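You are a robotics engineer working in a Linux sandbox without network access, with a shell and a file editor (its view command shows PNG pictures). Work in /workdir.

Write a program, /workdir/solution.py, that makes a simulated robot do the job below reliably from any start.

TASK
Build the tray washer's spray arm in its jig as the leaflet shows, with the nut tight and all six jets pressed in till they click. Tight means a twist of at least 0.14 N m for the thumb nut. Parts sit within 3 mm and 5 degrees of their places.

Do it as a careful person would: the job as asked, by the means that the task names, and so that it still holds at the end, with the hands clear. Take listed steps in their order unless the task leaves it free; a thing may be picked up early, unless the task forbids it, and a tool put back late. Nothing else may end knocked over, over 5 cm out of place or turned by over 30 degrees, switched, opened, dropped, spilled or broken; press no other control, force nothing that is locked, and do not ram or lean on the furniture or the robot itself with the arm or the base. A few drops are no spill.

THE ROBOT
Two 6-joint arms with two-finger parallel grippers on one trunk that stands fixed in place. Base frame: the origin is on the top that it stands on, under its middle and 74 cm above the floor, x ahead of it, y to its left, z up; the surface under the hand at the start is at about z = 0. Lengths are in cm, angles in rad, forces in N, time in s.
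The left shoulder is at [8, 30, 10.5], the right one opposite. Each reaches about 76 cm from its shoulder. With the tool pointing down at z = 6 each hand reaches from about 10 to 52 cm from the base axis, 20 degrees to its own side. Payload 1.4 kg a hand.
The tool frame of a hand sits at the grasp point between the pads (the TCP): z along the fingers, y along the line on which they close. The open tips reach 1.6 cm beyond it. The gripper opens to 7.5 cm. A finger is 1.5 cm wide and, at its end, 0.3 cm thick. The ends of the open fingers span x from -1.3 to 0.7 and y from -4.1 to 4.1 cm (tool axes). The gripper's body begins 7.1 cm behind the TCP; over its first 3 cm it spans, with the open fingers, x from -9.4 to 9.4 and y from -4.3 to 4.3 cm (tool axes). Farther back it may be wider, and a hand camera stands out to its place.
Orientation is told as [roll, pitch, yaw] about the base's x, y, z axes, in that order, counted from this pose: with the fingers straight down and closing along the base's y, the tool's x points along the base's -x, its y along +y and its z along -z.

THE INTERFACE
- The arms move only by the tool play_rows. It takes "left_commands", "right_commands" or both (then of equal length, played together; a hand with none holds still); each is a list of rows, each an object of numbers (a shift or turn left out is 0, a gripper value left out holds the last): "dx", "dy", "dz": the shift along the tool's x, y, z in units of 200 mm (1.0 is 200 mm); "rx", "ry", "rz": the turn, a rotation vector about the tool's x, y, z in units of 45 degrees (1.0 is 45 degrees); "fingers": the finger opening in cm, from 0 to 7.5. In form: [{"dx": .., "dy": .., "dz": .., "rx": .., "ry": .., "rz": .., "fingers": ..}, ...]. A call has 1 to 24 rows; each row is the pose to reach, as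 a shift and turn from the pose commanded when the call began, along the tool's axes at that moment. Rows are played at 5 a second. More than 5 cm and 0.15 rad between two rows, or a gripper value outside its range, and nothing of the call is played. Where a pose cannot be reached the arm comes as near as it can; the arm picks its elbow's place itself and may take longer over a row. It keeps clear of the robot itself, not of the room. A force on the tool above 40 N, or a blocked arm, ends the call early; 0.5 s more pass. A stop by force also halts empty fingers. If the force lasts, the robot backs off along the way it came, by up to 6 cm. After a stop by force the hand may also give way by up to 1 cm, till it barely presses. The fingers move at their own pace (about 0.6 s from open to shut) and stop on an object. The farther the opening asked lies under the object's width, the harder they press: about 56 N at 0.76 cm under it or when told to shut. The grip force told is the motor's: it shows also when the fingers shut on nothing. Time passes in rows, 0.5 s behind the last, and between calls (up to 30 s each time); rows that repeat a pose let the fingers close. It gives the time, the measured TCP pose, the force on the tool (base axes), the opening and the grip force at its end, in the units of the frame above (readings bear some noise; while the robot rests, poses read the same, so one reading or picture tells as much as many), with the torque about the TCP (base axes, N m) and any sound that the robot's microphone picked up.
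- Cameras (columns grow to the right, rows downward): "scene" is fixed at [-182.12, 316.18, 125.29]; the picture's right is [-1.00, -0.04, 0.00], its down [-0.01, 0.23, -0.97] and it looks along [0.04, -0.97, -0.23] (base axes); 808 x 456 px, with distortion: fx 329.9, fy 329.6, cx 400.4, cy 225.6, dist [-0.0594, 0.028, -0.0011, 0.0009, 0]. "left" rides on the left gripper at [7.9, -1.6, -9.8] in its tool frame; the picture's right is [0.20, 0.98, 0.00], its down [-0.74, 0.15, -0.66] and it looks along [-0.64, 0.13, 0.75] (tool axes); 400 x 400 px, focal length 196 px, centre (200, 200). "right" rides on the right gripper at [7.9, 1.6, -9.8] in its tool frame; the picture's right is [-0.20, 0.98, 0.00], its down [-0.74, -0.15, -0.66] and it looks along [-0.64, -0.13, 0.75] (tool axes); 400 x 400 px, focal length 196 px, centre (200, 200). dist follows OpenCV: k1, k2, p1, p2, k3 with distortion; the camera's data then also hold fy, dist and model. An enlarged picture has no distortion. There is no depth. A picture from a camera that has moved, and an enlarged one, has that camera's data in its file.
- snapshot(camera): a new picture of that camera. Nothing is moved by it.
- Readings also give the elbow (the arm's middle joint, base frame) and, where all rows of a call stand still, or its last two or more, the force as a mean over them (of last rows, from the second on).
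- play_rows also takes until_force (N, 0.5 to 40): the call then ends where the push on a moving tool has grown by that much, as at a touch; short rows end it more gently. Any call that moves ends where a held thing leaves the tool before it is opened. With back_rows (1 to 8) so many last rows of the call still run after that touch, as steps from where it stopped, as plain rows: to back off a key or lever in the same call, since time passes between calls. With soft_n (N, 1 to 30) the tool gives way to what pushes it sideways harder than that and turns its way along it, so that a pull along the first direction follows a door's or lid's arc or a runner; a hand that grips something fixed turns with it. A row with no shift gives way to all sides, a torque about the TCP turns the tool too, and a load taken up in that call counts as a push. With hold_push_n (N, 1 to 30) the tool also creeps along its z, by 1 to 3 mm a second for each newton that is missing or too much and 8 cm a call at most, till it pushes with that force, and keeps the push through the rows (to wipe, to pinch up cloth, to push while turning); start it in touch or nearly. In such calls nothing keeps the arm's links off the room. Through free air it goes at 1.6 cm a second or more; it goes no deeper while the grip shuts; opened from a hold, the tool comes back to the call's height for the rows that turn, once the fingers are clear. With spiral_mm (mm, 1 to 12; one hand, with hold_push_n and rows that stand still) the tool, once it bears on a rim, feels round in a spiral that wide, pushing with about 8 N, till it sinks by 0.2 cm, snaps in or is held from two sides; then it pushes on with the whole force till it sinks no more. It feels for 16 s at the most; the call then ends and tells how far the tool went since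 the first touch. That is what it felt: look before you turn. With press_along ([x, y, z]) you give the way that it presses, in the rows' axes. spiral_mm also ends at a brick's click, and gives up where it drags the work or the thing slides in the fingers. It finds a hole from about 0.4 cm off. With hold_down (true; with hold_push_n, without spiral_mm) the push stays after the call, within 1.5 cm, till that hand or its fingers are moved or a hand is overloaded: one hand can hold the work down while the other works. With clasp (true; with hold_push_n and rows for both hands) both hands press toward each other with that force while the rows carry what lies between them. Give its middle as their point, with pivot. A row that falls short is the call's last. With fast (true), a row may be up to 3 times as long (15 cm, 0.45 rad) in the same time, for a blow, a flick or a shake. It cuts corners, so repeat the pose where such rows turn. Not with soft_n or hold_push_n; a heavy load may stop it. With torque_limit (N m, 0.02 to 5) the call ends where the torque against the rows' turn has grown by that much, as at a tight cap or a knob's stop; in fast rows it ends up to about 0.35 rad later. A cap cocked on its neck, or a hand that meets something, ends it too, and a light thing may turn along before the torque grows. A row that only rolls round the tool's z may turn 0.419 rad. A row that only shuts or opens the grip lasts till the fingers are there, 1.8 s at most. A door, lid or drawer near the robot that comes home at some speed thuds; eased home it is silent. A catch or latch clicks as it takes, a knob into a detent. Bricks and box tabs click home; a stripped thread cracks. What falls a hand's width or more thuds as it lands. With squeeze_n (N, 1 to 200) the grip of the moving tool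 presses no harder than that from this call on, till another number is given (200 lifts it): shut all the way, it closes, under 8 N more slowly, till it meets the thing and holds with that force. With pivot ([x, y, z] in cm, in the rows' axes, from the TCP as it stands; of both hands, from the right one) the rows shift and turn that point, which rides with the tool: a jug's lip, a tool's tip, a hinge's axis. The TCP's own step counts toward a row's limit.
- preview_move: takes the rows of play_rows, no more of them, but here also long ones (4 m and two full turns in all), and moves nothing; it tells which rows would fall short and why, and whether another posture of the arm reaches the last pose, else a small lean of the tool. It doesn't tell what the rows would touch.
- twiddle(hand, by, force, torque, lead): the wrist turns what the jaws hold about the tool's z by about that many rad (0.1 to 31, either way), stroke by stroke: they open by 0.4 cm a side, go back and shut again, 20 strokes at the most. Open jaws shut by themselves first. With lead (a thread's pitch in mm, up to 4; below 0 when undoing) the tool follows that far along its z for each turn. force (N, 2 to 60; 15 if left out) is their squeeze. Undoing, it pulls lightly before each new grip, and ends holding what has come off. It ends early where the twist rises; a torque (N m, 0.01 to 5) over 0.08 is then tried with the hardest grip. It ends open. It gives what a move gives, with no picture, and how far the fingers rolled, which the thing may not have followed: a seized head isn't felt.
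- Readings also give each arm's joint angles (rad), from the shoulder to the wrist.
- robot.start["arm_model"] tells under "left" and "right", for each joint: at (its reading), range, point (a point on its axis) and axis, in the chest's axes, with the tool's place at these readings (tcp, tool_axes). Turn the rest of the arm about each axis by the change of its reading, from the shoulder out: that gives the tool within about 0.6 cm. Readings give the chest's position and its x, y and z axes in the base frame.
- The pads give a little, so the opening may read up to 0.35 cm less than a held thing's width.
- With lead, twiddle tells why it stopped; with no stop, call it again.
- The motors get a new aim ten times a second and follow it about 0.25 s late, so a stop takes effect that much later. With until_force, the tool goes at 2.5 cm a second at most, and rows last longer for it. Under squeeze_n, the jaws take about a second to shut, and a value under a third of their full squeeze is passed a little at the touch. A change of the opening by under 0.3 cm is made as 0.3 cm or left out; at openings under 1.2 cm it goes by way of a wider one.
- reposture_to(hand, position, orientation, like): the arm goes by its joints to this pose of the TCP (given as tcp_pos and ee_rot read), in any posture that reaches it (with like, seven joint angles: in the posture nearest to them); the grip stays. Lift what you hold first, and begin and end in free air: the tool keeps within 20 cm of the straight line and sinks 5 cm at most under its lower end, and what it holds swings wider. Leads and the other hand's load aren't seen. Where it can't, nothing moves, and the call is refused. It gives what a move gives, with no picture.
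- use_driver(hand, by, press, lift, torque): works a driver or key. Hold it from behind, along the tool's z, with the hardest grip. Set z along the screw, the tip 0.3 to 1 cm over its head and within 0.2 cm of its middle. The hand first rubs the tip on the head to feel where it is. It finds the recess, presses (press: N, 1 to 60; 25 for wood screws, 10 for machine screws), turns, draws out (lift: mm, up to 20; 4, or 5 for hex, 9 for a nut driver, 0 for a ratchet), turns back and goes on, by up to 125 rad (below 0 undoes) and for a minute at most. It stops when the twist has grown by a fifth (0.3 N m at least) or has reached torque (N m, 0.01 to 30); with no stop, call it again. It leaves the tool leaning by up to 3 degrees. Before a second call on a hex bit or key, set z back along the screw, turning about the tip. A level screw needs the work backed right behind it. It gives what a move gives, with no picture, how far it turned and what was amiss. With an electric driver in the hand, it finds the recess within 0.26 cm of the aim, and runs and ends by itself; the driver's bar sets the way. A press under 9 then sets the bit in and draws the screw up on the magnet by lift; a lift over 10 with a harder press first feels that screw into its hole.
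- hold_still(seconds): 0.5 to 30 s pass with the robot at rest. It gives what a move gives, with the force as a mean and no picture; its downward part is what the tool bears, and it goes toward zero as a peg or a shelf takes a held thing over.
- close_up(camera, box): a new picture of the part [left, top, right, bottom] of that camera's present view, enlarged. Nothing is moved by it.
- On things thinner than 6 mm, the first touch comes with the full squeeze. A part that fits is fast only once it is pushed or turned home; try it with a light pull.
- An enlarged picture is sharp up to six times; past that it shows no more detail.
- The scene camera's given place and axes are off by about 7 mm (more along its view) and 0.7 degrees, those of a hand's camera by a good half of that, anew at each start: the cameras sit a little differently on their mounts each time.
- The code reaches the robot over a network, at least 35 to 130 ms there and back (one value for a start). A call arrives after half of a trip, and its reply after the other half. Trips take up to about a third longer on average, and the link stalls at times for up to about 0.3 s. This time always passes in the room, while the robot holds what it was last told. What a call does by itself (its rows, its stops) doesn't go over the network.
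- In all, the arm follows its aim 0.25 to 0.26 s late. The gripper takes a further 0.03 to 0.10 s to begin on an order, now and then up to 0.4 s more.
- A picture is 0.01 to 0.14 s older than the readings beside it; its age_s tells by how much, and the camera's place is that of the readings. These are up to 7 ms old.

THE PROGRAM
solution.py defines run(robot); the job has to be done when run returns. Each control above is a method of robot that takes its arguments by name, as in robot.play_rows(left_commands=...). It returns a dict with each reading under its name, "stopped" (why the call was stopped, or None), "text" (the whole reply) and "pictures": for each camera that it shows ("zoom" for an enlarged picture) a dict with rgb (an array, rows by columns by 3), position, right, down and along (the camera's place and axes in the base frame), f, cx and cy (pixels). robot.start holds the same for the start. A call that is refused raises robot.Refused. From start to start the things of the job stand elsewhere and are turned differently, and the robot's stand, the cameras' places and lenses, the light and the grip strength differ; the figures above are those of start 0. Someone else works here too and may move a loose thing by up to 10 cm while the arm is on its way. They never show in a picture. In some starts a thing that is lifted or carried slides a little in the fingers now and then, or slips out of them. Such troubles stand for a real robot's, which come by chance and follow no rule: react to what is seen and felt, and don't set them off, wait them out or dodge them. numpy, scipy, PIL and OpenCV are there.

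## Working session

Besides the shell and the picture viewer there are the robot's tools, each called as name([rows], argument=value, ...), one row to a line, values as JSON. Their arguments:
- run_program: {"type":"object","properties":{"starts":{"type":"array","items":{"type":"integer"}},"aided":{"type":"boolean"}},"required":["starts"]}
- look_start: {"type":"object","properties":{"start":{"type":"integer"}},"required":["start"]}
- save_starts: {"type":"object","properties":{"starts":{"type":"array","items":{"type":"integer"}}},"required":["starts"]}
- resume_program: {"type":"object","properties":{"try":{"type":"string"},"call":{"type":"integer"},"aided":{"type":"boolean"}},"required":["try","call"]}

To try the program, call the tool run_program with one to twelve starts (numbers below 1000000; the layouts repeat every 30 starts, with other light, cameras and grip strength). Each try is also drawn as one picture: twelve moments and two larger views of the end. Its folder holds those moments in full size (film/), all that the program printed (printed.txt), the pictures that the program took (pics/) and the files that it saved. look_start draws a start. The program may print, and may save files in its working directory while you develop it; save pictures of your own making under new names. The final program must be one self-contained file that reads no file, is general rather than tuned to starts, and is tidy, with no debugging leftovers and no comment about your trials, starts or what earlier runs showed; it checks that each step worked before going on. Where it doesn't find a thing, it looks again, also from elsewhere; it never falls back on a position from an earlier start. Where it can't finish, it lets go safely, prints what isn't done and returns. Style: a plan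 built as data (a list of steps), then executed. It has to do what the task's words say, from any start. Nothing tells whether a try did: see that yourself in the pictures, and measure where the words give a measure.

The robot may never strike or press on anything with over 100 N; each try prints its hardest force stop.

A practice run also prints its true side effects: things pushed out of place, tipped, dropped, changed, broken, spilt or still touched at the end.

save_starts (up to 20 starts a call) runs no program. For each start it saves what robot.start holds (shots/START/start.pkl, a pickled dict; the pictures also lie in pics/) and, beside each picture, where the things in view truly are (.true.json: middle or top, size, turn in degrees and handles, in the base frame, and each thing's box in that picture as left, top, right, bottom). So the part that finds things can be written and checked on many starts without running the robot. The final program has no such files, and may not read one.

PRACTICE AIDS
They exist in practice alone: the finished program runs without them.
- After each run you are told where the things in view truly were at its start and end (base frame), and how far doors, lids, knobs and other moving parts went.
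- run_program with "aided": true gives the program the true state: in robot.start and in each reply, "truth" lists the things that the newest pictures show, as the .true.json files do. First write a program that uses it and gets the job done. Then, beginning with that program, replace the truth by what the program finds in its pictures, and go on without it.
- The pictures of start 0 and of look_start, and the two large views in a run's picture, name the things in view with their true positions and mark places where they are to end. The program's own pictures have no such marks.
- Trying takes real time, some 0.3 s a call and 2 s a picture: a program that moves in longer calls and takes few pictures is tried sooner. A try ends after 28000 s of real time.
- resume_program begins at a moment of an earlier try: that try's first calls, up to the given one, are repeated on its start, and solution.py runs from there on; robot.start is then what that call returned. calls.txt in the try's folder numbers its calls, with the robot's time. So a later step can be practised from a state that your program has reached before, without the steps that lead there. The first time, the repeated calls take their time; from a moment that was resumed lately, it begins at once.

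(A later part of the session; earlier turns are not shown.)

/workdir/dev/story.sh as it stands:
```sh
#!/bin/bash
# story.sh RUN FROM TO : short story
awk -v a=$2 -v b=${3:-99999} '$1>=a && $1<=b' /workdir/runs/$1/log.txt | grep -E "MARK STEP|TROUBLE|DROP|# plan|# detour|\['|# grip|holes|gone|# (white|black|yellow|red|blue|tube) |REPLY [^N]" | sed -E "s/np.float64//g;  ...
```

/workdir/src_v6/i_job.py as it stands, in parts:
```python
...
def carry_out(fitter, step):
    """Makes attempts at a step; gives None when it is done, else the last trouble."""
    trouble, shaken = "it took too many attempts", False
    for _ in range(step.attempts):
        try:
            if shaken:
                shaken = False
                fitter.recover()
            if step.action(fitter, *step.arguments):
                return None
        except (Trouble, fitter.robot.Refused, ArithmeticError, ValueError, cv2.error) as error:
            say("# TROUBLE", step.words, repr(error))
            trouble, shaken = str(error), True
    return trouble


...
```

```bash
cd /workdir && cat src/g_moving.py; cat dev/replay.py; cat dev/lib2.py; cat dev/tu.py
```

```text
# ------------------------------------------------------------------------------------------------
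# Moving and looking
# ------------------------------------------------------------------------------------------------

class Trouble(Exception):
    """An attempt has failed; the job may go on with another one."""


# Poses of the survey: reach, bearing (inward from the arm's foot), height, lean of the tool.
SURVEY = [(20, -0.3, 15, 0), (20, 0.3, 15, 0), (20, 0.85, 15, 0), (20, 1.35, 15, 0),
          (26, 1.1, 22, -0.4), (26, 0.55, 22, -0.4), (26, 0, 22, -0.4), (26, -0.55, 22, -0.4),
          (26, -1.1, 22, -0.4), (20, -1.4, 15, 0), (20, -0.85, 15, 0)]
PARKED = SURVEY[-1]


class Body:
    """The robot with what it knows: moves the arms and takes pictures."""

    def __init__(self, robot):
        self.robot, self.scene = robot, Scene(robot.start)
        self.planner, self.arms = Planner(self.scene), self.scene.arms
        self.heard, self.surveys = "", 0

    def call(self, control, **arguments):
        reply = getattr(self.robot, control)(**arguments)
        if "left_tcp_pos" in reply:
            for arm in self.arms:
                arm.note(reply)
                arm.wander(arm.joints)
        self.heard += "".join(line for line in reply["text"].splitlines() if line.startswith("heard"))
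        return reply

    def load(self, arm):
        return next((thing for thing in self.scene.things if thing.hand is arm), None)

    def play(self, arm, postures, gap=None, rest=1, start=None, **options):
        """Moves the motors' aim as from a posture, the present one if none is given, through some
        others; gives the reason if the arm was stopped."""
        start = arm.joints if start is None else start
        poses, origin = list(arm.chain.forward(np.array(postures))), arm.chain.forward(start)
        poses += poses[-1:] * rest
        arm.aim = arm.aim + postures[-1] - start
        for first in range(0, len(poses), 22):
            steps = [six(inv(origin) @ T) / np.repeat([20, PI / 4], 3) for T in poses[first:first + 22]]
            rows = [dict(zip(("dx", "dy", "dz", "rx", "ry", "rz"), step.tolist())) for step in steps]
            if gap is not None:
                rows = [dict(row, fingers=float(np.clip(gap, 0, 7.5))) for row in rows]
            stopped = self.call("play_rows", **{arm.name + "_commands": rows}, **options)["stopped"]
            if stopped:
                arm.aim = arm.joints
                return stopped
            origin = poses[first:first + 22][-1]
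        return None

    def bear(self, arm, aim):
        """Sets the motors' aim, which leads the arm while it pushes."""
        return self.play(arm, rows_along(arm.chain, [arm.aim, aim], 2.0), start=arm.aim)

    def ease(self, arm):
        """Takes the push off the tool."""
        for _ in range(3):
            if abs((arm.aim - arm.joints) * Chain.STIFFNESS).max() > 70:
                self.bear(arm, arm.joints)

    def set_fingers(self, arm, gap, **options):
        self.play(arm, [arm.joints], gap, rest=2, **options)

    def step_to(self, arm, target, stride=1.5, **options):
        """One straight move of the tool toward a true pose."""
        here = arm.pose
        way = six(inv(here) @ target)
        count = int(max(norm(way[:3]) / stride, norm(way[3:]) / 0.1)) + 1
        postures = arm.joints_for(np.array([between(here, target, (k + 1) / count)
                                            for k in range(count)]))
        if arm.chain.room(postures).min() < -0.3:
            raise Trouble("a pose is out of reach")
        play, base = arm.play, arm.joints[0]
        for posture in postures:
            if abs(posture[0] - base - play) > 0.0006:
                play = -np.sign(posture[0] - base - play) * arm.PLAY
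            base = posture[0] = posture[0] - play
        return self.play(arm, postures, **options)

    def glide(self, arm, target, within=0.1, rounds=5, **options):
        """Moves the tool straight to a true pose, and makes up for where it falls short."""
        for _ in range(rounds):
            miss = six(inv(arm.pose) @ target)
            if norm(miss[:3]) < within and norm(miss[3:]) < 0.005 + within / 10:
                break
            stopped = self.step_to(arm, target, **options)
            if stopped:
                return stopped
        arm.aim = arm.joints
        return None

    def travel(self, arm, target, gap=None, within=0.4):
        """Takes the tool to a true pose round all that is in the way, the other arm parked."""
        self.park(next(other for other in self.arms if other is not arm))
        self.swing_to(arm, arm.joints_for(target), gap)
        if self.glide(arm, target, within, rounds=2):
            raise Trouble("the arm has met something")

    def swing_to(self, arm, goal, gap=None):
        if np.isnan(goal).any():
            raise Trouble("a pose is out of reach")
        path = self.planner.route(arm, goal, max(arm.gap, gap or 0), self.load(arm))
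        if path is None:
            raise Trouble("there is no free way for the arm")
        if self.play(arm, path, gap):
            raise Trouble("the arm was stopped on its way")

    def survey_posture(self, arm, reach, bearing, height, lean):
        return arm.chain.inverse(shift(*arm.foot[:2, 3], height) @ turn(-Z * arm.side * bearing)
                                 @ shift(reach) @ DOWN @ turn(Y * lean))

    def park(self, arm):
        goal = self.survey_posture(arm, *PARKED)
        if abs(goal - arm.joints).max() > 0.2:
            self.swing_to(arm, goal)

    def snap(self, arm):
        return Picture(arm, self.call("snapshot", camera=arm.name)["pictures"][arm.name])

    def zoom(self, arm, points, border=0.8):
        """An enlarged picture of some points in the base frame, with a border round them."""
        view = arm.view
        points = carry(inv(arm.pose @ arm.mount.value), points)
        pixels = view.project(points)
        low, high = pixels.min(0), pixels.max(0)
        size = np.clip(max(high - low) + 2 * border * view.f / max(points[:, 2].mean(), 5),
                       view.size / 5.5, view.size)
        corner = np.clip((low + high - size) / 2, 0, view.size - size)
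        box = [int(value) for value in (*corner, *(corner.astype(int) + int(size)))]
        return Picture(arm, self.call("close_up", camera=arm.name, box=box)["pictures"]["zoom"])

    def calibrate_camera(self, arm):
        """Finds where a camera truly sits from its view of the fingers at two openings."""
        for gap in (3.0, 7.5):
            self.set_fingers(arm, gap)
            self.set_fingers(arm, gap)
            ends = carry(arm.pose, [(0, side * gap / 2, z) for side in (-1, 1) for z in (TIP, -4)])
            self.scene.measure_fingers(self.zoom(arm, ends, 1.2))

    def first_survey(self):
        """Looks over the whole table with both hands, to learn the arms' errors and find the things."""
        scene, pictures = self.scene, []
        for arm in self.arms:
            for place in SURVEY:
                goal = self.survey_posture(arm, *place)
                self.play(arm, rows_along(arm.chain, [arm.joints, goal], 4), 7.5)
                if place is SURVEY[0]:
                    self.calibrate_camera(arm)
                pictures.append(self.snap(arm))
        pictures += [arm.view for arm in self.arms]
        calibrate_joints(scene.belief, self.arms, pictures)
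        for arm, foot in zip(self.arms, scene.every("foot")):
            foot.value = shift(*arm.stand.value[:2, 3])
        scene.find_large(pictures)
        scene.find_small(pictures, scene.missing())

    def survey(self, enough):
        """Looks over the table again, each time from other places, till enough() has been found."""
        self.surveys += 1
        farther, aside = ((0, 0), (7, 0.25), (-3, -0.25))[self.surveys % 3]
        for arm in self.arms:
            self.park(next(other for other in self.arms if other is not arm))
            pictures = []
            for reach, bearing, height, lean in SURVEY:
                goal = self.survey_posture(arm, reach + farther, bearing + aside, height, lean)
                if np.min(self.scene.clearance(arm, goal[None], 7.5)) > 1.5:
                    self.swing_to(arm, goal, 7.5)
                    pictures.append(self.snap(arm))
            self.scene.review(pictures)
            if enough():
                return
exec(open('/workdir/dev/lib2.py').read())
import ast
class Halt(BaseException): pass
class Fake:
    class Refused(Exception): pass
    def __init__(s,run,at,upto):
        d='/workdir/runs/%s/'%run; s.n,s.upto,s.R=at,upto,{}
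        files=sorted((f for f in glob.glob(d+'pics/*.png') if not os.path.basename(f).startswith('000')),key=lambda f:int(os.path.basename(f).split('_')[0]))
        for l in open(d+'replies.txt'):
            n,c=l.split()[:2]; s.R[int(n)]=(c,l,files.pop(0) if c in('snapshot','close_up') else None)
    def __getattr__(s,control):
        def f(**kw):
            s.n+=1
            if s.n>s.upto: raise Halt
            if s.n not in s.R: raise s.Refused('x')
            c,l,file=s.R[s.n]
            if c!=control: print('DIVERGED at',s.n,c,control); raise Halt
            text=l[l.index('} ')+2:].replace(' | ','\n'); r=dict(text=text,stopped=next((x for x in text.split('\n') if x.startswith('stopped')),None))
            for x in text.split('\n'):
                k,_,v=x.partition(': ')
                try: r[k]=ast.literal_eval(v.strip())
                except Exception: pass
            if file:
                J=json.load(open(file[:-3]+'json')); J['rgb']=cv2.imread(file)[:,:,::-1]; r['pictures']={'zoom':J,kw['camera']:J}
            return r
        return f
Body.call=_call; mark=lambda *a:0
FITS=[]
_Fit=Fit.__init__
def replay(run,upto,keep=lambda n:False):
    """runs the program on the recorded replies from the last step's start up to a call; FITS gets (call,picture,thing,problem,fit)"""
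    m=[(int(l.split()[0]),int(l.split()[3])) for l in open('/workdir/runs/%s/log.txt'%run) if 'MARK STEP' in l and int(l.split()[0])<upto][-1]
    B=state(run,m[0]); B.robot=R=Fake(run,m[0],upto)
    for t in B.scene.things: t.__dict__.setdefault('angle',0.)
    def fit(self,picture,thing):
        f=_fit(self,picture,thing)
        if keep(R.n) and f.expected>=30:
            rel,es=self.relation(picture,thing); T=rel()
            FITS.append((R.n,picture,thing,(picture,thing.shape,COLOURS.get(thing.kind),T,2*self.belief.doubt(rel,es)+np.diag(np.repeat([0.04,0.004],3)**2),self.blockers(picture,thing.shape,T,[thing])),f))
        return f
    Scene.fit=fit
    try: execute(B,PLAN[m[1]:])
    except Halt: pass
    Scene.fit=_fit
    return B
def show(F,sc=1):
    n,p,t,pr,f=F; d=six(inv(pr[3])@f.pose); print(n,t.kind,'q %.2f strain %.1f'%(f.quality,f.strain),'step',d[:3],np.degrees(d[3:]),'sd',np.sqrt(np.diag(pr[4]))*np.repeat([1,57],3))
    return [draw(p,[(pr[1],T,pr[5])],sc) for T in (pr[3],f.pose)]
exec(open('/workdir/dev/lib.py').read())
_s=say
exec(compile(open('/workdir/dev/hooks.py').read(),'hooks','exec'))
say=_s; Scene.fit=_fit; _D['robot']=None
_U.find_class=lambda s,m,n: globals()[n] if m.startswith('<') or m=='__main__' else pickle.Unpickler.find_class(s,m,n)
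def state(run,call): return _U(open('/workdir/runs/%s/state/%d.pkl'%(run,call),'rb')).load()
import re
def pictures(run,B,first=1):
    """call number -> Picture, rebuilt from replies.txt and pics/ (play state is tracked by fresh readings)"""
    d='/workdir/runs/%s/'%run; A={a.name:a for a in B.arms}; out={}
    files=sorted((f for f in glob.glob(d+'pics/*.png') if not os.path.basename(f).startswith('000')),key=lambda f:int(os.path.basename(f).split('_')[0]))
    play={h:0. for h in A}; j0={}; gap={}; jt={}
    for l in open(d+'replies.txt'):
        n,c=l.split()[:2]
        if 'left_tcp_pos' in l:
            for h in A:
                q=eval(re.search(h+r'_joint angles: (\[.*?\])',l).group(1))[0]; play[h]=np.clip(play[h]-q+j0.get(h,q),-Arm.PLAY,Arm.PLAY); j0[h]=q
                g=lambda k: eval(re.search(h+'_'+k+r': (\[.*?\])',l).group(1)); r,p_,y=g('ee_rot'); jt[h]=A[h].chain.inverse(pose(g('tcp_pos'))@turn(Z*y)@turn(Y*p_)@turn(X*r)@turn(Y*PI)); co=np.array(g('joint angles'))[Chain.USED]
                if not abs(jt[h]-co).max()<.03: jt[h]=co
                gap[h]=float(re.search(h+r'_finger_gap: (\S+)',l).group(1))
        if c in('snapshot','close_up'):
            h=re.search(r"'camera': '(\w+)'",l).group(1); f=files.pop(0); J=json.load(open(f[:-3]+'json'))
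            J['rgb']=cv2.imread(f)[:,:,::-1]; p=Picture(A[h],J); p.play=play[h]; p.gap=gap[h]; p.joints=jt[h]; p.told=camera_pose(J); out[int(n)]=p
    return out
def old(run,call):
    B=state(run,call); B.scene.__dict__.setdefault('fallen',set())
    for t in B.scene.things: t.__dict__.setdefault('in_the_way',False)
    return B
def last_state(run,upto=99999): return max(n for n in (int(os.path.basename(f)[:-4]) for f in glob.glob('/workdir/runs/%s/state/*.pkl'%run)) if n<=upto)
import sys
# tu.py RUN FROM TO name : truth of a thing, when it changes
run,a,b,name=sys.argv[1:5]; last=None
for l in open('/workdir/runs/%s/truth.txt'%run):
    n=int(l.split()[0])
    if int(a)<=n<=int(b):
        t=[x[1:4] for x in eval(l[l.index('['):]) if name in x[0] and 'holder' not in x[0]]
        if t and t!=last: print(n,str(t).replace(' ','')); last=t
```

```bash
cd /workdir && sed -n 128,215p src/e_finding.py
```

```text
class Scene:
    """All that is known of the arms and the things."""

    def __init__(self, start):
        self.belief = Belief()
        self.arms = [Arm(self.belief, start, name) for name in ("left", "right")]
        self.things = [Thing(self.belief, "pole", np.eye(4), 1e-3)]
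        feet = [shift(*arm.foot[:2, 3]) for arm in self.arms]
        self.things += [Thing(self.belief, "foot", foot, 1e-3) for foot in feet]
        self.guards = [Thing(Belief(), "guard", foot, 0.0) for foot in feet]
        self.table, self.fallen = None, set()       # fallen: the kinds that may lie in any way
        for arm in self.arms:
            tones = Picture(arm, start["pictures"][arm.name]).table_tones()
            arm.cast[1:] = np.clip(tones[1:] - (-0.29, 0.03), -0.08, 0.08)
            arm.view = Picture(arm, start["pictures"][arm.name])
            self.measure_fingers(arm.view)

    def every(self, *kinds):
        return [thing for thing in self.things if thing.kind in kinds]

    def one(self, kind):
        return next(iter(self.every(kind)), None)

    def floor(self, spot):
        """The height of the top that a thing at this spot lies on."""
        tops = [(self.one("jig"), 0.6, PLATE), (self.one("holder"), 1.2, 2.4)]
        return max([top for thing, height, top in tops if thing and thing.shape.distance(
            carry(inv(thing.pose), [[spot[0], spot[1], height]]))[0] < 0], default=0.0)

    def fitted(self, *kinds):
        return [thing for kind in kinds for thing in self.every(kind) if thing.seat]

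    def settle(self):
        """Takes the fitted parts to lie anywhere within the play of their seats."""
        for thing in self.fitted("axle", "ring", "tube", "nut", *JETS):
            self.belief.recast(thing, lambda: thing.seat.pose(thing.angle), thing.seat.things)
            thing.stir(SEATED * (1 if thing.kind in ("axle", "tube") else 0.6))

    def blockers(self, picture, shape, T, but=()):
        """The shapes, with their poses in the camera's frame, that may hide one at this pose."""
        back, middle, found = inv(picture.camera), carry(T, shape.middle), picture.gripper()
        for other in self.things:
            place = back @ other.pose
            centre = carry(place, other.shape.middle)
            nearest = middle * np.clip(centre @ middle / (middle @ middle), 0, 1)
            if other not in but and norm(centre - nearest) < other.shape.radius + shape.radius:
                found.append((other.shape, place))
        return found

    def relation(self, picture, thing):
        """The pose of a thing in the camera's frame as a function, and what it depends on."""
        arm = picture.arm
        if thing.hand is arm:
            return lambda: inv(arm.mount.value) @ thing.value, [arm.mount, thing]
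        return lambda: inv(picture.camera) @ thing.pose, arm.estimates + [thing]

    def fit(self, picture, thing):
        picture.arm.wander(picture.joints)
        relation, estimates = self.relation(picture, thing)
        T = relation()
        doubt = 2 * self.belief.doubt(relation, estimates) + np.diag(np.repeat([0.04, 0.004], 3) ** 2)
        return (Fit.best if picture.enlarged else Fit)(
            picture, thing.shape, COLOURS.get(thing.kind), T, doubt,
            self.blockers(picture, thing.shape, T, [thing]))

    def accept(self, picture, thing, fit):
        relation, estimates = self.relation(picture, thing)
        residuals = fit.residuals()
        self.belief.absorb(lambda: residuals(relation()), estimates)

    def measure(self, picture, thing, least=0.5, slack=None):
        """Improves the estimates by a picture of a thing; tells whether it was there.  If it is not
        quite where it should be, slack() allows for what may have moved, for a second try."""
        def credit(fit):
            return fit.quality - 0.005 * max(fit.strain - 10, 0)

        fit = self.fit(picture, thing)
        strained = credit(fit) <= least or fit.strain > 14
        if slack and (strained or fit.quality < 0.92 and picture.enlarged):
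            kept = self.belief.covariance.copy()
            slack()
            second = self.fit(picture, thing)
            if (credit(second) > max(least, credit(fit) + (-0.02 if strained else 0.07))
                    and second.evidence > 0.93 * fit.evidence):
                fit = second
            else:
                self.belief.covariance = kept
        if credit(fit) > least:
```

```bash
cd /workdir && for r in 46 49 64; do echo "=== $r"; grep -n "DROP" runs/038_start$r/log.txt | tail -3; done; for r in 48 60 62 68; do echo "=== $r"; grep -n "DROP" runs/038_start$r/log.txt | tail -1; done
```

```text
=== 46
224:244 # DROP ring 3 14
325:330 # DROP tube 8 10
675:610 # DROP nut 9 11
=== 49
280:239 # DROP ring 14 17
440:340 # DROP tube 2 9
593:458 # DROP nut 7 10
=== 64
60:79 # DROP axle 6 8
226:230 # DROP ring 11 16
=== 48
435:407 # DROP tube 4 10
=== 60
424:422 # DROP tube 7 10
=== 62
425:423 # DROP tube 5 7
=== 68
450:438 # DROP tube 1 9
```

```bash
cd /workdir && echo == 46; dev/story.sh 038_start46 605 | head -40; python dev/tu.py 038_start46 590 9999 "thumb nut" | tail -5; echo == 49; dev/story.sh 038_start49 455 | head -30; python dev/tu.py 038_start49 450 9999 "thumb nut" | tail -5; echo == 64; dev/story.sh 038_start64 228 | head -60; python dev/tu.py 038_start64 220 9999 "bearing ring" | tail -8
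```

```text
== 46
608 grip nut 2.84 3.04 [0.02 -0.05 0.04 -0. -0. -0. ]
610 DROP nut 9 11
614 T 'let go for practice')
617 ['nut1 0.00 90']
617 black [34.4 -17.2 1. ] 0.36 nut 0.00
617 ['nut1 0.00 90']
617 black [34.4 -16. 1. ] 0.23 nut 0.00
617 ['nut1 0.00 90']
617 black [35.6 -16.8 1. ] 0.23 nut 0.00
617 ['nut1 0.00 90']
617 black [33.2 -17.2 1. ] 0.17 nut 0.00
636 ['nut0 0.76 0', 'nut2 0.70 0', 'nut1 0.67 224', 'nut1 0.65 45']
636 black [4.8 -4.8 1. ] 0.35 nut 0.76
640 ['nut2 0.79 0', 'nut0 0.57 0', 'nut1 0.47 210', 'nut1 0.47 75']
646 ['nut0 0.22 0', 'nut2 0.22 0', 'nut1 0.21 75', 'nut1 0.14 0']
646 T 'the nut is not where it seemed to be')
649 ['nut0 0.79 0', 'nut2 0.71 0', 'nut1 0.43 330', 'nut1 0.43 165']
649 black [4.4 -4.8 1. ] 0.39 nut 0.79
658 ['nut2 0.59 0', 'nut0 0.46 0', 'nut1 0.37 14', 'nut1 0.35 330']
663 ['nut2 0.28 0', 'nut0 0.25 0', 'nut1 0.22 135', 'nut1 0.14 330']
663 plan nut 2 [3.57 -5.16 0.79] home 1.55 direct inf
663 detour inf None
663 T 'no hand can take the nut')
663 plan nut 2 [3.57 -5.16 0.79] home 1.55 direct inf
663 detour 9.61 ('right', ([13.2, -4.4]), (2.80), (3.02))
676 T 'the fingers have missed the nut')
683 ['nut2 0.77 0', 'nut0 0.74 0', 'nut1 0.34 119', 'nut1 0.33 165']
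688 ['nut0 0.59 0', 'nut2 0.43 0', 'nut1 0.39 180', 'nut1 0.39 135']
688 plan nut 0 [3.36 -4.18 1.29] home 1.55 direct inf
688 detour inf None
688 T 'no hand can take the nut')
688 plan nut 0 [3.36 -4.18 1.29] home 1.55 direct inf
688 detour inf None
688 T 'no hand can take the nut')
688 plan nut 0 [3.36 -4.18 1.29] home 1.55 direct inf
688 detour inf None
688 T 'no hand can take the nut')
688 plan nut 0 [3.36 -4.18 1.29] home 1.55 direct inf
688 detour inf None
688 T 'no hand can take the nut')
608 [[[11.1,-2.4,0.8],-22.0,0]]
609 [[[11.2,-2.4,3.9],-22.0,0]]
611 [[[32.0,-0.8,15.7],22.0,8]]
612 [[[3.6,-5.1,0.8],138.0,180]]
676 [[[3.8,-4.7,0.8],143.0,180]]
== 49
455 grip nut 2.91 3.04 [-0.05 -0.04 -0.07 0. -0. -0.01]
458 DROP nut 7 10
460 REPLY None ['heard: thud']
462 T 'let go for practice')
465 gone blue jet [16.71 8.24 0.95]
465 ['nut1 0.61 285', 'nut1 0.51 105', 'nut1 0.00 150', 'nut2 0.00 0']
465 black [58.4 63.2 1. ] 0.19 nut 0.61
470 ['nut1 0.00 344']
473 ['nut1 0.00 300']
473 plan nut 1 [60.6 67.55 3.93] home 0.00 direct inf
473 detour 9.31 ('left', ([41.2, 60. ]), (7.10), (1.6))
476 T 'the nut does not lie as expected')
480 ['nut2 0.06 0']
480 T 'the nut is not where it seemed to be')
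506 ['nut0 0.88 0', 'nut2 0.74 0', 'nut1 0.35 224', 'nut1 0.34 0']
506 black [5.6 18. 1. ] 0.72 nut 0.88
506 ['blue jet0 0.91 195', 'blue jet0 0.54 14', 'blue jet2 0.45 224', 'blue jet0 0.38 59']
506 blue [7.6 -0.8 1. ] 0.99 blue jet 0.91
510 ['nut2 0.68 0', 'nut0 0.63 0', 'nut1 0.32 315', 'nut1 0.30 135']
516 ['nut1 0.47 135', 'nut0 0.44 0', 'nut1 0.37 0', 'nut2 0.35 0']
516 plan nut 1 [5.12 19.19 1.51] home 0.00 direct inf
516 detour 11.23 ('left', ([13.2, 12.4]), (7.32), (2.76))
522 T 'the nut does not lie as expected')
523 REPLY stopped in row 8 (left hand): the arm was blocked (arm near the robot's body); the commanded pose is
523 T 'the arm was stopped on its way')
526 ['nut0 0.78 0', 'nut2 0.76 0', 'nut1 0.28 285', 'nut1 0.26 105']
530 ['nut0 0.64 0', 'nut2 0.63 0', 'nut1 0.41 344', 'nut1 0.37 165']
530 plan nut 0 [5.1 18.23 0.8 ] home 0.00 direct 2.20
552 T 'the hand does not get to the nut')
556 ['nut2 0.69 0', 'nut0 0.61 0', 'nut1 0.35 315', 'nut1 0.33 135']
450 [[[17.1,-2.1,0.8],-41.0,0]]
455 [[[17.0,-2.0,0.8],-41.0,0]]
456 [[[17.0,-1.9,3.8],-41.0,1]]
457 [[[17.0,-2.0,4.3],-41.0,0]]
459 [[[31.5,4.3,16.7],1.0,11]]
== 64
230 DROP ring 11 16
232 REPLY None ['heard: thud']
234 T 'let go for practice')
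257 ['ring0 0.11 0', 'ring1 0.06 285', 'ring1 0.05 105', 'ring1 0.00 150']
257 white [41.6 -80. 1. ] 0.23 ring 0.11
257 ['ring0 0.12 0', 'ring1 0.00 270', 'ring1 0.00 135', 'ring1 0.00 90']
257 white [33.2 -80. 1. ] 0.22 ring 0.12
257 ['ring0 0.15 0', 'ring1 0.02 90', 'ring1 0.01 270', 'ring1 0.01 135']
257 white [40. -80. 1.] 0.22 ring 0.15
257 ['ring0 0.07 0', 'ring1 0.06 75', 'ring1 0.02 119', 'ring1 0.02 300']
257 white [38.8 -80. 1. ] 0.21 ring 0.07
257 ['ring0 0.13 0', 'ring1 0.02 119', 'ring1 0.00 255', 'ring1 0.00 75']
257 white [19.2 -80. 1. ] 0.19 ring 0.13
257 ['ring0 0.10 0', 'ring1 0.07 119', 'ring1 0.06 300', 'ring1 0.00 75']
257 white [34.4 -80. 1. ] 0.18 ring 0.10
257 ['ring0 0.03 0', 'ring1 0.02 135', 'ring1 0.02 315', 'ring1 0.00 90']
257 white [42.8 -80. 1. ] 0.18 ring 0.03
257 ['ring0 0.17 0', 'ring1 0.13 255', 'ring1 0.12 75', 'ring1 0.00 119']
257 white [20.4 -79.6 1. ] 0.17 ring 0.17
257 ['ring0 0.17 0', 'ring1 0.07 105', 'ring1 0.07 285', 'ring1 0.00 59']
257 white [32. -80. 1.] 0.17 ring 0.17
257 ['ring1 0.05 270', 'ring1 0.04 90', 'ring1 0.04 135', 'ring0 0.02 0']
257 white [36.4 -80. 1. ] 0.16 ring 0.05
257 ['ring0 0.17 0', 'ring1 0.03 300', 'ring1 0.03 119', 'ring1 0.02 75']
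257 white [37.6 -79.6 1. ] 0.16 ring 0.17
276 ['ring1 0.25 90', 'ring0 0.22 0', 'ring1 0.21 270', 'ring1 0.19 135']
276 white [18.4 41.6 1. ] 0.29 ring 0.25
276 ['ring1 0.00 14']
276 white [2. 15.2 1. ] 0.17 ring 0.00
276 ['ring0 0.18 0', 'ring1 0.17 105', 'ring1 0.16 59', 'ring1 0.15 285']
276 white [19.6 41.6 1. ] 0.16 ring 0.18
276 ['ring1 0.26 105', 'ring1 0.23 59', 'ring0 0.23 0', 'ring1 0.22 285']
276 white [18.4 42.8 1. ] 0.15 ring 0.26
299 ['ring0 0.22 0', 'ring1 0.17 255', 'ring1 0.17 119', 'ring1 0.15 75']
299 white [28. -80. 1.] 0.18 ring 0.22
299 ['ring0 0.27 0', 'ring1 0.25 59', 'ring1 0.21 300', 'ring1 0.17 119']
299 white [24.4 -80. 1. ] 0.17 ring 0.27
299 ['ring0 0.18 0', 'ring1 0.18 285', 'ring1 0.16 105', 'ring1 0.14 59']
299 white [26.4 -80. 1. ] 0.16 ring 0.18
322 ['ring1 0.17 195', 'ring1 0.15 150', 'ring1 0.14 14', 'ring0 0.10 0']
322 white [-9.6 -38.8 1. ] 0.27 ring 0.17
322 ['ring1 0.25 90', 'ring1 0.22 45', 'ring1 0.21 270', 'ring0 0.17 0']
322 white [14. 40. 1.] 0.24 ring 0.25
322 ['ring1 0.27 239', 'ring1 0.23 59', 'ring1 0.20 105', 'ring0 0.13 0']
322 white [-10. -79.6 1. ] 0.22 ring 0.27
322 ['ring1 0.26 224', 'ring1 0.24 45', 'ring1 0.22 90', 'ring0 0.10 0']
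322 white [-9.6 -78.4 1. ] 0.21 ring 0.26
322 ['ring1 0.27 135', 'ring1 0.23 315', 'ring1 0.21 0']
322 white [-9.6 -77.2 1. ] 0.15 ring 0.27
322 ['ring1 0.17 180', 'ring1 0.14 0', 'ring0 0.08 0', 'ring1 0.06 135']
322 white [-9.6 -40. 1. ] 0.15 ring 0.17
345 ['ring0 0.13 0', 'ring1 0.03 270', 'ring1 0.03 90', 'ring1 0.01 150']
345 white [44.8 -80. 1. ] 0.18 ring 0.13
365 ['ring0 0.14 0', 'ring1 0.10 224', 'ring1 0.08 90', 'ring1 0.08 45']
365 white [-10. -59.2 1. ] 0.3 ring 0.14
365 ['ring1 0.43 180', 'ring1 0.33 0', 'ring0 0.32 0', 'ring1 0.22 45']
365 white [-10. -46.4 1. ] 0.28 ring 0.43
368 ['ring1 0.00 90']
368 T 'the ring is not where it seemed to be')
371 ['ring1 0.21 255', 'ring1 0.18 75', 'ring1 0.17 119', 'ring0 0.13 0']
220 [[[23.3,-58.9,0.6],-128.0,0]]
227 [[[23.3,-58.9,0.6],-127.0,0]]
228 [[[23.2,-58.8,3.5],-127.0,1]]
229 [[[23.3,-58.8,4.1],-127.0,0]]
231 [[[34.8,-30.8,14.7],-83.0,12]]
232 [[[32.3,-29.9,1.8],-88.0,0]]
```

```bash
cd /workdir && for d in runs/03[2457]_start*; do grep -H "TROUBLE" $d/log.txt | grep -i "slip" | sed -E "s/runs\///; s/\/log.txt//; s/# TROUBLE//; s/Trouble\(//" | cut -c1-130; done; echo; for d in runs/03[2457]_start*; do grep -H "thud" $d/log.txt | cut -c1-60; done; python dev/tu.py 038_start64 230 9999 "bearing ring" | tail; tail -5 runs/038_start64/printed.txt; ls runs/038_start64
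```

```text
032_start13:103  set the axle into the jig's pocket 'the axle has slipped in the fingers')
032_start13:106  set the axle into the jig's pocket 'the axle has slipped in the fingers')
032_start2:960  press a red jet in 'the red jet has slipped in the fingers')
035_start3:120  set the axle into the jig's pocket 'the axle has slipped out of the fingers')

runs/032_start7/log.txt:608 REPLY stopped in row 6 (right ha
runs/032_start8/log.txt:110 REPLY stopped in row 19 (left ha
runs/034_start7/log.txt:881 REPLY stopped in row 21 (left ha
runs/035_start36/log.txt:1615 REPLY None ['heard: thud']
runs/035_start36/log.txt:1615 #  push 5 left -4.04 [-3.66  1
230 [[[23.3,-58.8,4.1],-127.0,0]]
231 [[[34.8,-30.8,14.7],-83.0,12]]
232 [[[32.3,-29.9,1.8],-88.0,0]]
Stopped, as the ring is not where it seemed to be. Not done: put the bearing ring over the axle; lay the spray tube over the axle; put the thumb nut on; tighten the thumb nut; push an end stopper in; push an end stopper in; press a blue jet in; press a blue jet in; press a blue jet in; press a blue jet in; press a red jet in; press a red jet in; take the hands clear
calls.txt
film
film.png
fits
log.txt
moves.pkl
pics
printed.txt
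replies.txt
solution.py
state
truth.txt
```

```bash
cd /workdir && for d in runs/03[2457]_start*; do grep -H "TROUBLE" $d/log.txt | sed -E "s/runs\///; s/\/log.txt//; s/# TROUBLE//; s/(set|put|lay|press|push|clear|tighten).*Trouble\(//" | cut -c1-100; done | grep -E "^03[57]" | head -70; for d in runs/03[2457]_start*; do grep -H "stopped in row" $d/log.txt | cut -c1-220; done | sed -E "s/runs\///; s/\/log.txt//; s/REPLY stopped in row [0-9]+//; s/; the commanded.*//" | grep -v "torque against" | cut -c1-140 | head -50
```

```text
035_start11:61  'the nut is not where it seemed to be')
035_start11:260  'the nut is not where it seemed to be')
035_start16:139  'the arm was stopped on its way')
035_start16:240  'the arm was stopped on its way')
035_start3:120  'the axle has slipped out of the fingers')
035_start3:150  'there is no free way for the arm')
035_start3:150  'there is no free way for the arm')
035_start3:150  'there is no free way for the arm')
035_start3:150  'there is no free way for the arm')
035_start3:150  'there is no free way for the arm')
035_start3:150  'there is no free way for the arm')
035_start3:150  'there is no free way for the arm')
035_start3:150  'there is no free way for the arm')
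035_start3:150  'there is no free way for the arm')
035_start3:150  'there is no free way for the arm')
035_start3:150  'there is no free way for the arm')
035_start3:150  'there is no free way for the arm')
035_start3:150  'there is no free way for the arm')
035_start3:150  'there is no free way for the arm')
035_start3:150  take the hands 'there is no free way for the arm')
035_start3:150  take the hands 'there is no free way for the arm')
035_start3:150  take the hands 'there is no free way for the arm')
035_start31:798  'the blue jet does not lie as expected')
035_start31:801  'the blue jet is not where it seemed to be')
035_start36:1007  'the red jet does not sit as it should')
035_start36:1252  'the red jet does not go in')
035_start36:1536  'the red jet does not sit as it should')
035_start36:1540  'the red jet is not where it seemed to be')
035_start36:1544  'the red jet is not where it seemed to be')
035_start36:1624  'the red jet does not sit as it should')
035_start36:1628  'the red jet is not where it seemed to be')
035_start36:1722  'the red jet does not sit as it should')
035_start36:1726  'the red jet is not where it seemed to be')
035_start36:1742  'the fingers have met something')
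035_start36:1749  'no hand can take the red jet')
035_start38:335  'the nut does not lie as expected')
035_start38:339  'the nut is not where it seemed to be')
035_start9:132  'a pose is out of reach')
035_start9:132  'the ring cannot be fitted as it is held')
035_start9:263  'the nut is not where it seemed to be')
037_start3:181  'the axle does not sit as it should')
037_start33:119  'the hand does not get to the axle')
037_start33:810  'the hand does not get to the blue jet')
037_start37:830  'the fingers have missed the blue jet')
037_start37:839  'the blue jet is not where it seemed to be')
037_start37:868  'no hand can take the blue jet')
037_start37:868  'no hand can take the blue jet')
037_start37:868  'no hand can take the blue jet')
037_start39:133  put the bearing ring over the axle ValueError('cannot convert float NaN to integer'
037_start39:133  put the bearing ring over the axle ValueError('cannot convert float NaN to integer'
037_start39:151  'the ring does not lie as expected')
037_start39:155  'the ring is not where it seemed to be')
037_start40:768  'the blue jet is wedged in its seat')
037_start40:784  'the blue jet and its seat do not show')
037_start40:1487  'the blue jet does not go in')
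037_start40:1965  'the blue jet does not go in')
037_start40:2319  'the blue jet is stuck before its seat')
037_start40:2809  'the blue jet does not go in')
037_start40:3090  'the blue jet is stuck before its seat')
037_start40:3219  'the blue jet is wedged in its seat')
037_start40:3299  'the blue jet is wedged in its seat')
037_start40:3462  'the blue jet is stuck before its seat')
037_start40:3736  'the blue jet does not sit as it should')
037_start40:3864  'the blue jet and its seat do not show')
037_start41:59  'the nut is not where it seemed to be')
037_start41:148  'the nut is not where it seemed to be')
037_start43:212  'the arm was stopped on its way')
037_start43:341  'the tube does not go in')
037_start43:511  'the tube does not go in')
037_start43:705  'the tube does not go in')
032_start10:369  (right hand): the torque grew by the amount asked
032_start10:369 # stroke -0.01 stopped in row 11 (right hand): the torque grew by the amount asked
032_start10:473  (right hand): the arm was blocked
032_start12:429  (right hand): the torque grew by the amount asked
032_start12:429 # stroke 0.07 stopped in row 20 (right hand): the torque grew by the amount asked
032_start2:448  (left hand): the torque grew by the amount asked
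032_start2:448 # stroke 0.03 stopped in row 21 (left hand): the torque grew by the amount asked
032_start2:523  (right hand): the arm was blocked
032_start2:636  (left hand): the arm was blocked
032_start3:402  (left hand): the torque grew by the amount asked
032_start3:402 # stroke 0.22 stopped in row 21 (left hand): the torque grew by the amount asked
032_start3:540  (right hand): the arm was blocked
032_start4:394  (right hand): the torque grew by the amount asked
032_start4:394 # stroke 0.05 stopped in row 12 (right hand): the torque grew by the amount asked
032_start4:592  (left hand): the force on the tool passed its limit at 40 N (the readings are from after the stop)
032_start5:134  (right hand): the arm was blocked (arm near the robot's body)
032_start5:393  (right hand): the torque grew by the amount asked
032_start5:393 # stroke 0.25 stopped in row 21 (right hand): the torque grew by the amount asked
032_start5:499  (right hand): the arm was blocked
032_start6:439  (right hand): the torque grew by the amount asked
032_start6:439 # stroke 0.26 stopped in row 20 (right hand): the torque grew by the amount asked
032_start6:519  (right hand): the arm was blocked
032_start7:549  (right hand): the torque grew by the amount asked
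032_start7:549 # stroke 0.04 stopped in row 7 (right hand): the torque grew by the amount asked
032_start7:608  (right hand): the held thing left the tool
032_start7:768  (right hand): the arm was blocked
032_start8:110  (left hand): the held thing left the tool
032_start8:815  (left hand): the torque grew by the amount asked
032_start8:815 # stroke 0.03 stopped in row 20 (left hand): the torque grew by the amount asked
032_start8:918  (right hand): the force on the tool passed its limit at 40 N (the readings are from after the stop)
032_start8:988  (left hand): the arm was blocked
032_start9:531  (left hand): the torque grew by the amount asked
032_start9:531 # stroke 0.11 stopped in row 20 (left hand): the torque grew by the amount asked
032_start9:670  (right hand): the force on the tool passed its limit at 40 N (the readings are from after the stop)
032_start9:775  (left hand): the arm was blocked
034_start11:459  (left hand): the force on the tool passed its limit at 45 N (the readings are from after the stop)
034_start11:460  (left hand): the force on the tool changed by as much as was asked
034_start11:474  (left hand): the force on the tool passed its limit at 40 N (the readings are from after the stop)
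034_start11:485  (left hand): the force on the tool passed its limit at 43 N (the readings are from after the stop)
034_start11:486  (left hand): the force on the tool changed by as much as was asked
034_start13:449  (right hand): the torque grew by the amount asked
034_start13:449 # stroke 0.28 stopped in row 12 (right hand): the torque grew by the amount asked
034_start14:382  (right hand): the torque grew by the amount asked
034_start14:382 # stroke 0.29 stopped in row 21 (right hand): the torque grew by the amount asked
034_start15:443  (left hand): the torque grew by the amount asked
034_start15:443 # stroke 0.09 stopped in row 20 (left hand): the torque grew by the amount asked
034_start17:494  (right hand): the torque grew by the amount asked
034_start17:494 # stroke 0.03 stopped in row 4 (right hand): the torque grew by the amount asked
034_start18:419  (right hand): the torque grew by the amount asked
034_start18:419 # stroke 0.02 stopped in row 20 (right hand): the torque grew by the amount asked
```

```bash
cd /workdir && sed -n 1,3p runs/038_start64/truth.txt | cut -c1-1500; grep -E "^(23[2-9]|24[0-9]) " runs/038_start64/truth.txt | grep -o "\['bearing ring[^]]*\][^]]*\]" | head; grep -E "^(23[2-9]) " runs/038_start64/log.txt | cut -c1-200
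```

```text
1 [['brass axle', [41.1, -35.1, 3.4], -12.0, 0, [0.0, 6.8]], ['spray tube', [18.9, -50.1, 1.3], -1.0, 0, [0.0, 2.6]], ['end stopper', [42.3, -20.7, 1.0], 114.0, 0, [0.0, 1.9]], ['leaflet', [61.1, -15.7, 13.3], -95.0, 0, [0.0, 26.5]], ['jet holder', [19.7, 9.6, 1.2], -90.0, 0, [0.0, 2.4]]]
2 [['brass axle', [41.1, -35.1, 3.4], -12.0, 0, [0.0, 6.8]], ['spray tube', [18.9, -50.1, 1.3], -1.0, 0, [0.0, 2.6]], ['end stopper', [42.3, -20.7, 1.0], 114.0, 0, [0.0, 1.9]], ['leaflet', [61.1, -15.7, 13.3], -95.0, 0, [0.0, 26.5]], ['jet holder', [19.7, 9.6, 1.2], -90.0, 0, [0.0, 2.4]]]
3 [['brass axle', [41.1, -35.1, 3.4], -12.0, 0, [0.0, 6.8]], ['spray tube', [18.9, -50.1, 1.3], -1.0, 0, [0.0, 2.6]], ['end stopper', [42.3, -20.7, 1.0], 114.0, 0, [0.0, 1.9]], ['leaflet', [61.1, -15.7, 13.3], -95.0, 0, [0.0, 26.5]], ['jet holder', [19.7, 9.6, 1.2], -90.0, 0, [0.0, 2.4]]]
['bearing ring', [32.3, -29.9, 1.8], -88.0, 0, [1.2, 2.4]
['bearing ring', [32.3, -29.9, 1.8], -88.0, 0, [1.2, 2.4]
['bearing ring', [32.3, -29.9, 1.8], -88.0, 0, [1.2, 2.4]
['bearing ring', [32.3, -29.9, 1.8], -88.0, 0, [1.2, 2.4]
['bearing ring', [32.3, -29.9, 1.8], -88.0, 0, [1.2, 2.4]
['bearing ring', [32.3, -29.9, 1.8], -88.0, 0, [1.2, 2.4]
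['bearing ring', [32.3, -29.9, 1.8], -88.0, 0, [1.2, 2.4]
['bearing ring', [32.3, -29.9, 1.8], -88.0, 0, [1.2, 2.4]
['bearing ring', [32.3, -29.9, 1.8], -88.0, 0, [1.2, 2.4]
['bearing ring', [32.3, -29.9, 1.8], -88.0, 0, [1.2, 2.4]
232 REPLY None ['heard: thud']
234 # TROUBLE put the bearing ring over the axle Trouble('let go for practice')
234 # route 0.30 0 2 [5. 5.]
236    fit jig q 0.71 ev 1203/1702 strain 0.9 [-0.11 -0.   -0.06  0.08  0.35  0.11]
236    fit leaflet q 0.99 ev 219/221 strain 2.6 [-0.13  0.1   0.03  0.13  0.04  0.32]
236 # route 1.10 0 2 [5. 5.]
237 # route 0.90 0 2 [5. 5.]
239 # route 0.70 0 2 [5. 5.]
```

```bash
cd /workdir && for d in runs/03[1-8]_start*; do grep -H "left the tool" $d/log.txt | grep REPLY | while read l; do n=$(echo "$l" | sed -E 's/.*log.txt:([0-9]+).*/\1/'); g=$(awk -v n=$n '$1<=n && /# grip/' $d/log.txt | tail -1 | cut -c1-28); p=$(grep -E "^$n " $d/replies.txt | grep -oE "(left|right)_tcp_pos: [^|]*" | tr '\n' ' '); echo "$d $n | $g | $p $(echo $l | grep -oE 'row [0-9]+ \(\w+')"; done; done; ls runs/038_start64/pics | sed -n 95,110p
```

```text
runs/032_start7 608 | 603 # grip stopper 2.52 2.56 | left_tcp_pos: [19.25, 45.02, 14.9]  right_tcp_pos: [33.89, -31.28, 7.52]   row 6 (right
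runs/032_start8 110 | 107 # grip blue jet 1.80 1.9 | left_tcp_pos: [41.59, 37.57, 11.94]  right_tcp_pos: [19.07, -44.91, 14.63]   row 19 (left
runs/034_start4 484 | 481 # grip stopper 2.44 2.54 | left_tcp_pos: [42.67, 12.07, 5.85]  right_tcp_pos: [19.23, -44.95, 15.07]   row 6 (left
runs/034_start7 881 | 879 # grip blue jet 2.59 2.7 | left_tcp_pos: [21.88, 6.45, 6.16]  right_tcp_pos: [19.31, -44.9, 15.05]   row 21 (left
runs/035_start16 139 | 135 # grip axle 1.51 1.60 [- | left_tcp_pos: [18.98, 44.95, 15.13]  right_tcp_pos: [33.37, -3.5, 14.99]   row 12 (right
runs/035_start16 240 | 237 # grip axle 1.51 1.60 [  | left_tcp_pos: [19.2, 44.96, 14.62]  right_tcp_pos: [25.65, -37.33, 8.66]   row 21 (right
runs/035_start3 120 | 118 # grip axle 1.49 1.60 [- | left_tcp_pos: [10.86, -21.38, 11.34]  right_tcp_pos: [19.57, -44.81, 14.8]   row 2 (left
runs/037_start43 212 | 208 # grip tube 2.56 2.60 [- | left_tcp_pos: [19.5, 44.93, 15.0]  right_tcp_pos: [31.35, -11.68, 17.26]   row 7 (right
runs/038_start61 132 | 131 # grip axle 1.50 1.60 [- | left_tcp_pos: [21.61, -14.71, 5.56]  right_tcp_pos: [19.18, -44.81, 14.75]   row 4 (left
runs/038_start66 385 | 382 # grip tube 2.58 2.60 [- | left_tcp_pos: [19.39, 45.02, 14.97]  right_tcp_pos: [45.77, -45.98, 14.35]   row 3 (right
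runs/038_start66 806 | 803 # grip stopper 5.05 5.18 | left_tcp_pos: [48.32, 36.71, 5.82]  right_tcp_pos: [19.33, -44.96, 14.7]   row 22 (left
runs/038_start66 1024 | 1023 # grip stopper 4.85 4.9 | left_tcp_pos: [19.24, 44.69, 15.07]  right_tcp_pos: [25.84, -41.61, 4.62]   row 4 (right
runs/038_start68 536 | 535 # grip tube 2.53 2.60 [- | left_tcp_pos: [19.14, 44.95, 15.0]  right_tcp_pos: [36.56, -29.01, 5.74]   row 4 (right
runs/038_start68 705 | 704 # grip tube 2.58 2.60 [0 | left_tcp_pos: [19.07, 44.93, 14.72]  right_tcp_pos: [45.99, -23.53, 5.84]   row 4 (right
runs/038_start68 783 | 782 # grip tube 2.58 2.60 [- | left_tcp_pos: [19.34, 44.98, 15.03]  right_tcp_pos: [45.26, -23.7, 5.64]   row 4 (right
157_right.json
157_right.png
158_zoom.json
158_zoom.png
162_zoom.json
162_zoom.png
165_zoom.json
165_zoom.png
168_zoom.json
168_zoom.png
199_right.json
199_right.png
200_zoom.json
200_zoom.png
202_right.json
202_right.pnggrep: runs/036_start0/log.txt: No such file or directory
```

```bash
cd /workdir && echo == 48; dev/story.sh 038_start48 400 | head -70; python dev/tu.py 038_start48 400 9999 "spray tube" | awk 'NR%3==1' | head -50
```

```text
== 48
405 grip tube 2.59 2.60 [0.05 0.02 0.04 0. 0. 0. ]
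407 DROP tube 4 10
411 T 'let go for practice')
413 tube [0.31 0.36 0.35]
415 holes [-3. -0.5 -2. -0.5]
421 holes [-6. -3.5 -2.5 -1. ]
421 plan tube 3 [17.21 1.37 1.3 ] home 0.08 direct inf
421 detour 4.29 ('right', ([30., -52.]), (1.66), (2.6))
432 grip tube 2.56 2.60 [0.01 -0.03 -0.14 -0. 0. 0. ]
461 holes [-3. -0.5 -3. -0.5]
463 holes [-6. -3. -3.5 -1. ]
463 plan tube 3 [30.07 -51.34 1.3 ] home 0.08 direct inf
463 detour 3.76 ('right', ([30., -52.]), (1.66), (2.6))
474 grip tube 2.56 2.60 [0.13 0.06 0. -0.01 0. -0. ]
504 holes [-3. -0.5 -3. -0.5]
506 holes [-6. -3. -3.5 -1. ]
506 plan tube 3 [30.06 -51.43 1.3 ] home 0.08 direct inf
506 detour 3.76 ('right', ([30., -52.]), (1.66), (2.6))
515 grip tube 2.56 2.60 [-0.01 -0.03 -0.17 0. -0. -0. ]
542 holes [-3. -0.5 -3. -0.5]
544 holes [-6. -3. -3.5 -1. ]
544 plan tube 3 [30.01 -51.4 1.3 ] home 0.08 direct inf
544 detour 3.76 ('right', ([30., -52.]), (1.66), (2.6))
558 grip tube 2.56 2.60 [-0.01 0.06 0.13 -0. 0. -0. ]
586 holes [-3. -0.5 -3. -0.5]
588 holes [-6. -2.5 -3.5 -1. ]
588 plan tube 3 [30.04 -51.56 1.3 ] home 0.08 direct inf
588 detour 3.75 ('right', ([30., -52.]), (1.66), (2.6))
597 grip tube 2.56 2.60 [0.03 -0.03 -0.15 0. -0. 0. ]
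626 holes [-3. -0.5 -3. -0.5]
628 holes [-6. -3. -3.5 -1. ]
628 plan tube 3 [30.05 -51.39 1.3 ] home 0.08 direct inf
628 detour 3.76 ('right', ([30., -52.]), (1.66), (2.6))
639 grip tube 2.56 2.60 [-0.03 0.03 -0.1 -0. 0. 0. ]
666 holes [-3. -0.5 -3. -0.5]
668 holes [-6. -3. -3.5 -1. ]
668 plan tube 3 [29.85 -51.52 1.3 ] home 0.08 direct inf
668 detour 3.76 ('right', ([30., -52.]), (1.66), (2.6))
676 grip tube 2.56 2.60 [-0. -0.03 -0.12 0. 0. -0. ]
705 holes [-3. -0.5 -3. -0.5]
707 holes [-6. -3. -3.5 -1. ]
707 plan tube 3 [29.87 -52.17 1.3 ] home 0.08 direct inf
707 detour 3.75 ('right', ([30., -52.]), (1.66), (2.6))
719 grip tube 2.56 2.60 [-0.04 0.01 -0.04 -0. -0. -0. ]
749 holes [-3. -0.5 -3. -0.5]
751 holes [-6. -3. -3.5 -1. ]
751 plan tube 3 [30.03 -51.22 1.3 ] home 0.08 direct inf
751 detour 3.76 ('right', ([30., -52.]), (1.66), (2.6))
760 grip tube 2.56 2.60 [-0.08 -0.01 -0.05 0. -0. -0. ]
789 holes [-3. -0.5 -3. -0.5]
791 holes [-6. -3. -3.5 -1. ]
791 plan tube 3 [29.98 -51.67 1.3 ] home 0.08 direct inf
791 detour 3.75 ('right', ([30., -52.]), (1.66), (2.6))
802 grip tube 2.56 2.60 [0.02 0.06 -0.09 0. -0. -0. ]
830 holes [-3. -0.5 -3. -0.5]
832 holes [-6. -3. -3.5 -1. ]
832 plan tube 3 [30.07 -51.38 1.3 ] home 0.08 direct inf
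832 detour 3.76 ('right', ([30., -52.]), (1.66), (2.6))
844 grip tube 2.56 2.60 [-0.06 -0.02 -0.03 0. -0. 0. ]
872 holes [-3. -0.5 -3. -0.5]
874 holes [-6. -3. -3.5 -1. ]
874 plan tube 3 [30.07 -51.31 1.3 ] home 0.08 direct inf
874 detour 3.76 ('right', ([30., -52.]), (1.66), (2.6))
887 grip tube 2.59 2.60 [0. 0.07 -0.03 0. 0. -0.01]
915 holes [-3. 0.5 0. -0.5]
917 holes [-6. -2. -2.5 -1. ]
917 plan tube 3 [30. -52.18 1.3 ] home 0.08 direct inf
917 detour 3.75 ('right', ([30., -52.]), (1.66), (2.6))
925 grip tube 2.56 2.60 [-0.04 -0.04 -0.05 0. -0. -0.01]
952 holes [-2. -0.5 -3. -0.5]
400 [[[16.3,-6.6,1.3],-62.0,0]]
409 [[[18.8,-5.9,1.3],-80.0,90]]
435 [[[30.6,-46.4,14.2],-161.0,139]]
438 [[[23.9,-51.7,4.7],-179.0,147]]
441 [[[23.8,-51.8,4.0],-179.0,147]]
444 [[[23.8,-51.9,3.2],-179.0,147]]
447 [[[23.8,-51.8,2.0],-179.0,147]]
450 [[[23.9,-52.1,1.8],-179.0,148]]
455 [[[23.9,-52.3,1.8],-180.0,148]]
475 [[[24.0,-51.0,4.0],-179.0,179]]
478 [[[23.6,-51.8,5.2],-180.0,124]]
481 [[[23.8,-51.9,4.4],-180.0,123]]
484 [[[23.7,-51.9,3.6],-180.0,123]]
487 [[[23.7,-51.9,2.7],-180.0,123]]
490 [[[23.5,-51.8,1.9],-180.0,124]]
493 [[[23.7,-52.1,1.8],-180.0,122]]
496 [[[23.8,-52.4,1.8],-180.0,122]]
515 [[[23.7,-51.0,1.3],-179.0,90]]
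518 [[[23.6,-51.6,5.1],-179.0,34]]
521 [[[23.7,-51.8,4.6],-179.0,33]]
524 [[[23.5,-51.7,3.8],-179.0,33]]
527 [[[23.6,-51.8,2.8],-179.0,33]]
530 [[[23.7,-51.8,2.0],-179.0,33]]
534 [[[23.9,-52.0,1.8],-180.0,32]]
538 [[[23.7,-51.9,1.7],180.0,25]]
560 [[[23.9,-51.0,4.8],-180.0,1]]
563 [[[23.6,-51.8,4.6],-180.0,57]]
566 [[[23.5,-51.9,3.9],-179.0,57]]
569 [[[23.6,-51.9,2.9],-179.0,57]]
572 [[[23.6,-51.8,2.0],-180.0,57]]
576 [[[23.6,-52.1,1.8],-180.0,58]]
580 [[[23.4,-52.6,1.8],-180.0,59]]
598 [[[23.4,-51.3,4.1],-179.0,90]]
601 [[[23.1,-51.6,5.4],-180.0,147]]
604 [[[23.1,-51.6,4.6],-179.0,147]]
607 [[[23.3,-51.8,3.6],-179.0,147]]
610 [[[23.0,-51.7,2.6],-180.0,147]]
613 [[[23.2,-51.8,1.8],-179.0,147]]
616 [[[23.3,-52.0,1.8],-179.0,148]]
621 [[[23.1,-51.8,1.7],180.0,157]]
641 [[[22.9,-51.6,5.2],-180.0,124]]
644 [[[22.9,-51.7,4.5],-179.0,123]]
647 [[[22.8,-51.6,3.7],180.0,123]]
650 [[[22.7,-51.6,2.8],-180.0,123]]
653 [[[23.0,-51.7,1.9],-180.0,123]]
656 [[[23.0,-51.9,1.8],-180.0,122]]
660 [[[23.1,-52.2,1.8],-180.0,122]]
663 [[[22.9,-50.9,1.3],-180.0,90]]
678 [[[23.0,-50.9,4.7],-180.0,90]]
681 [[[23.1,-51.7,4.9],-180.0,33]]
```

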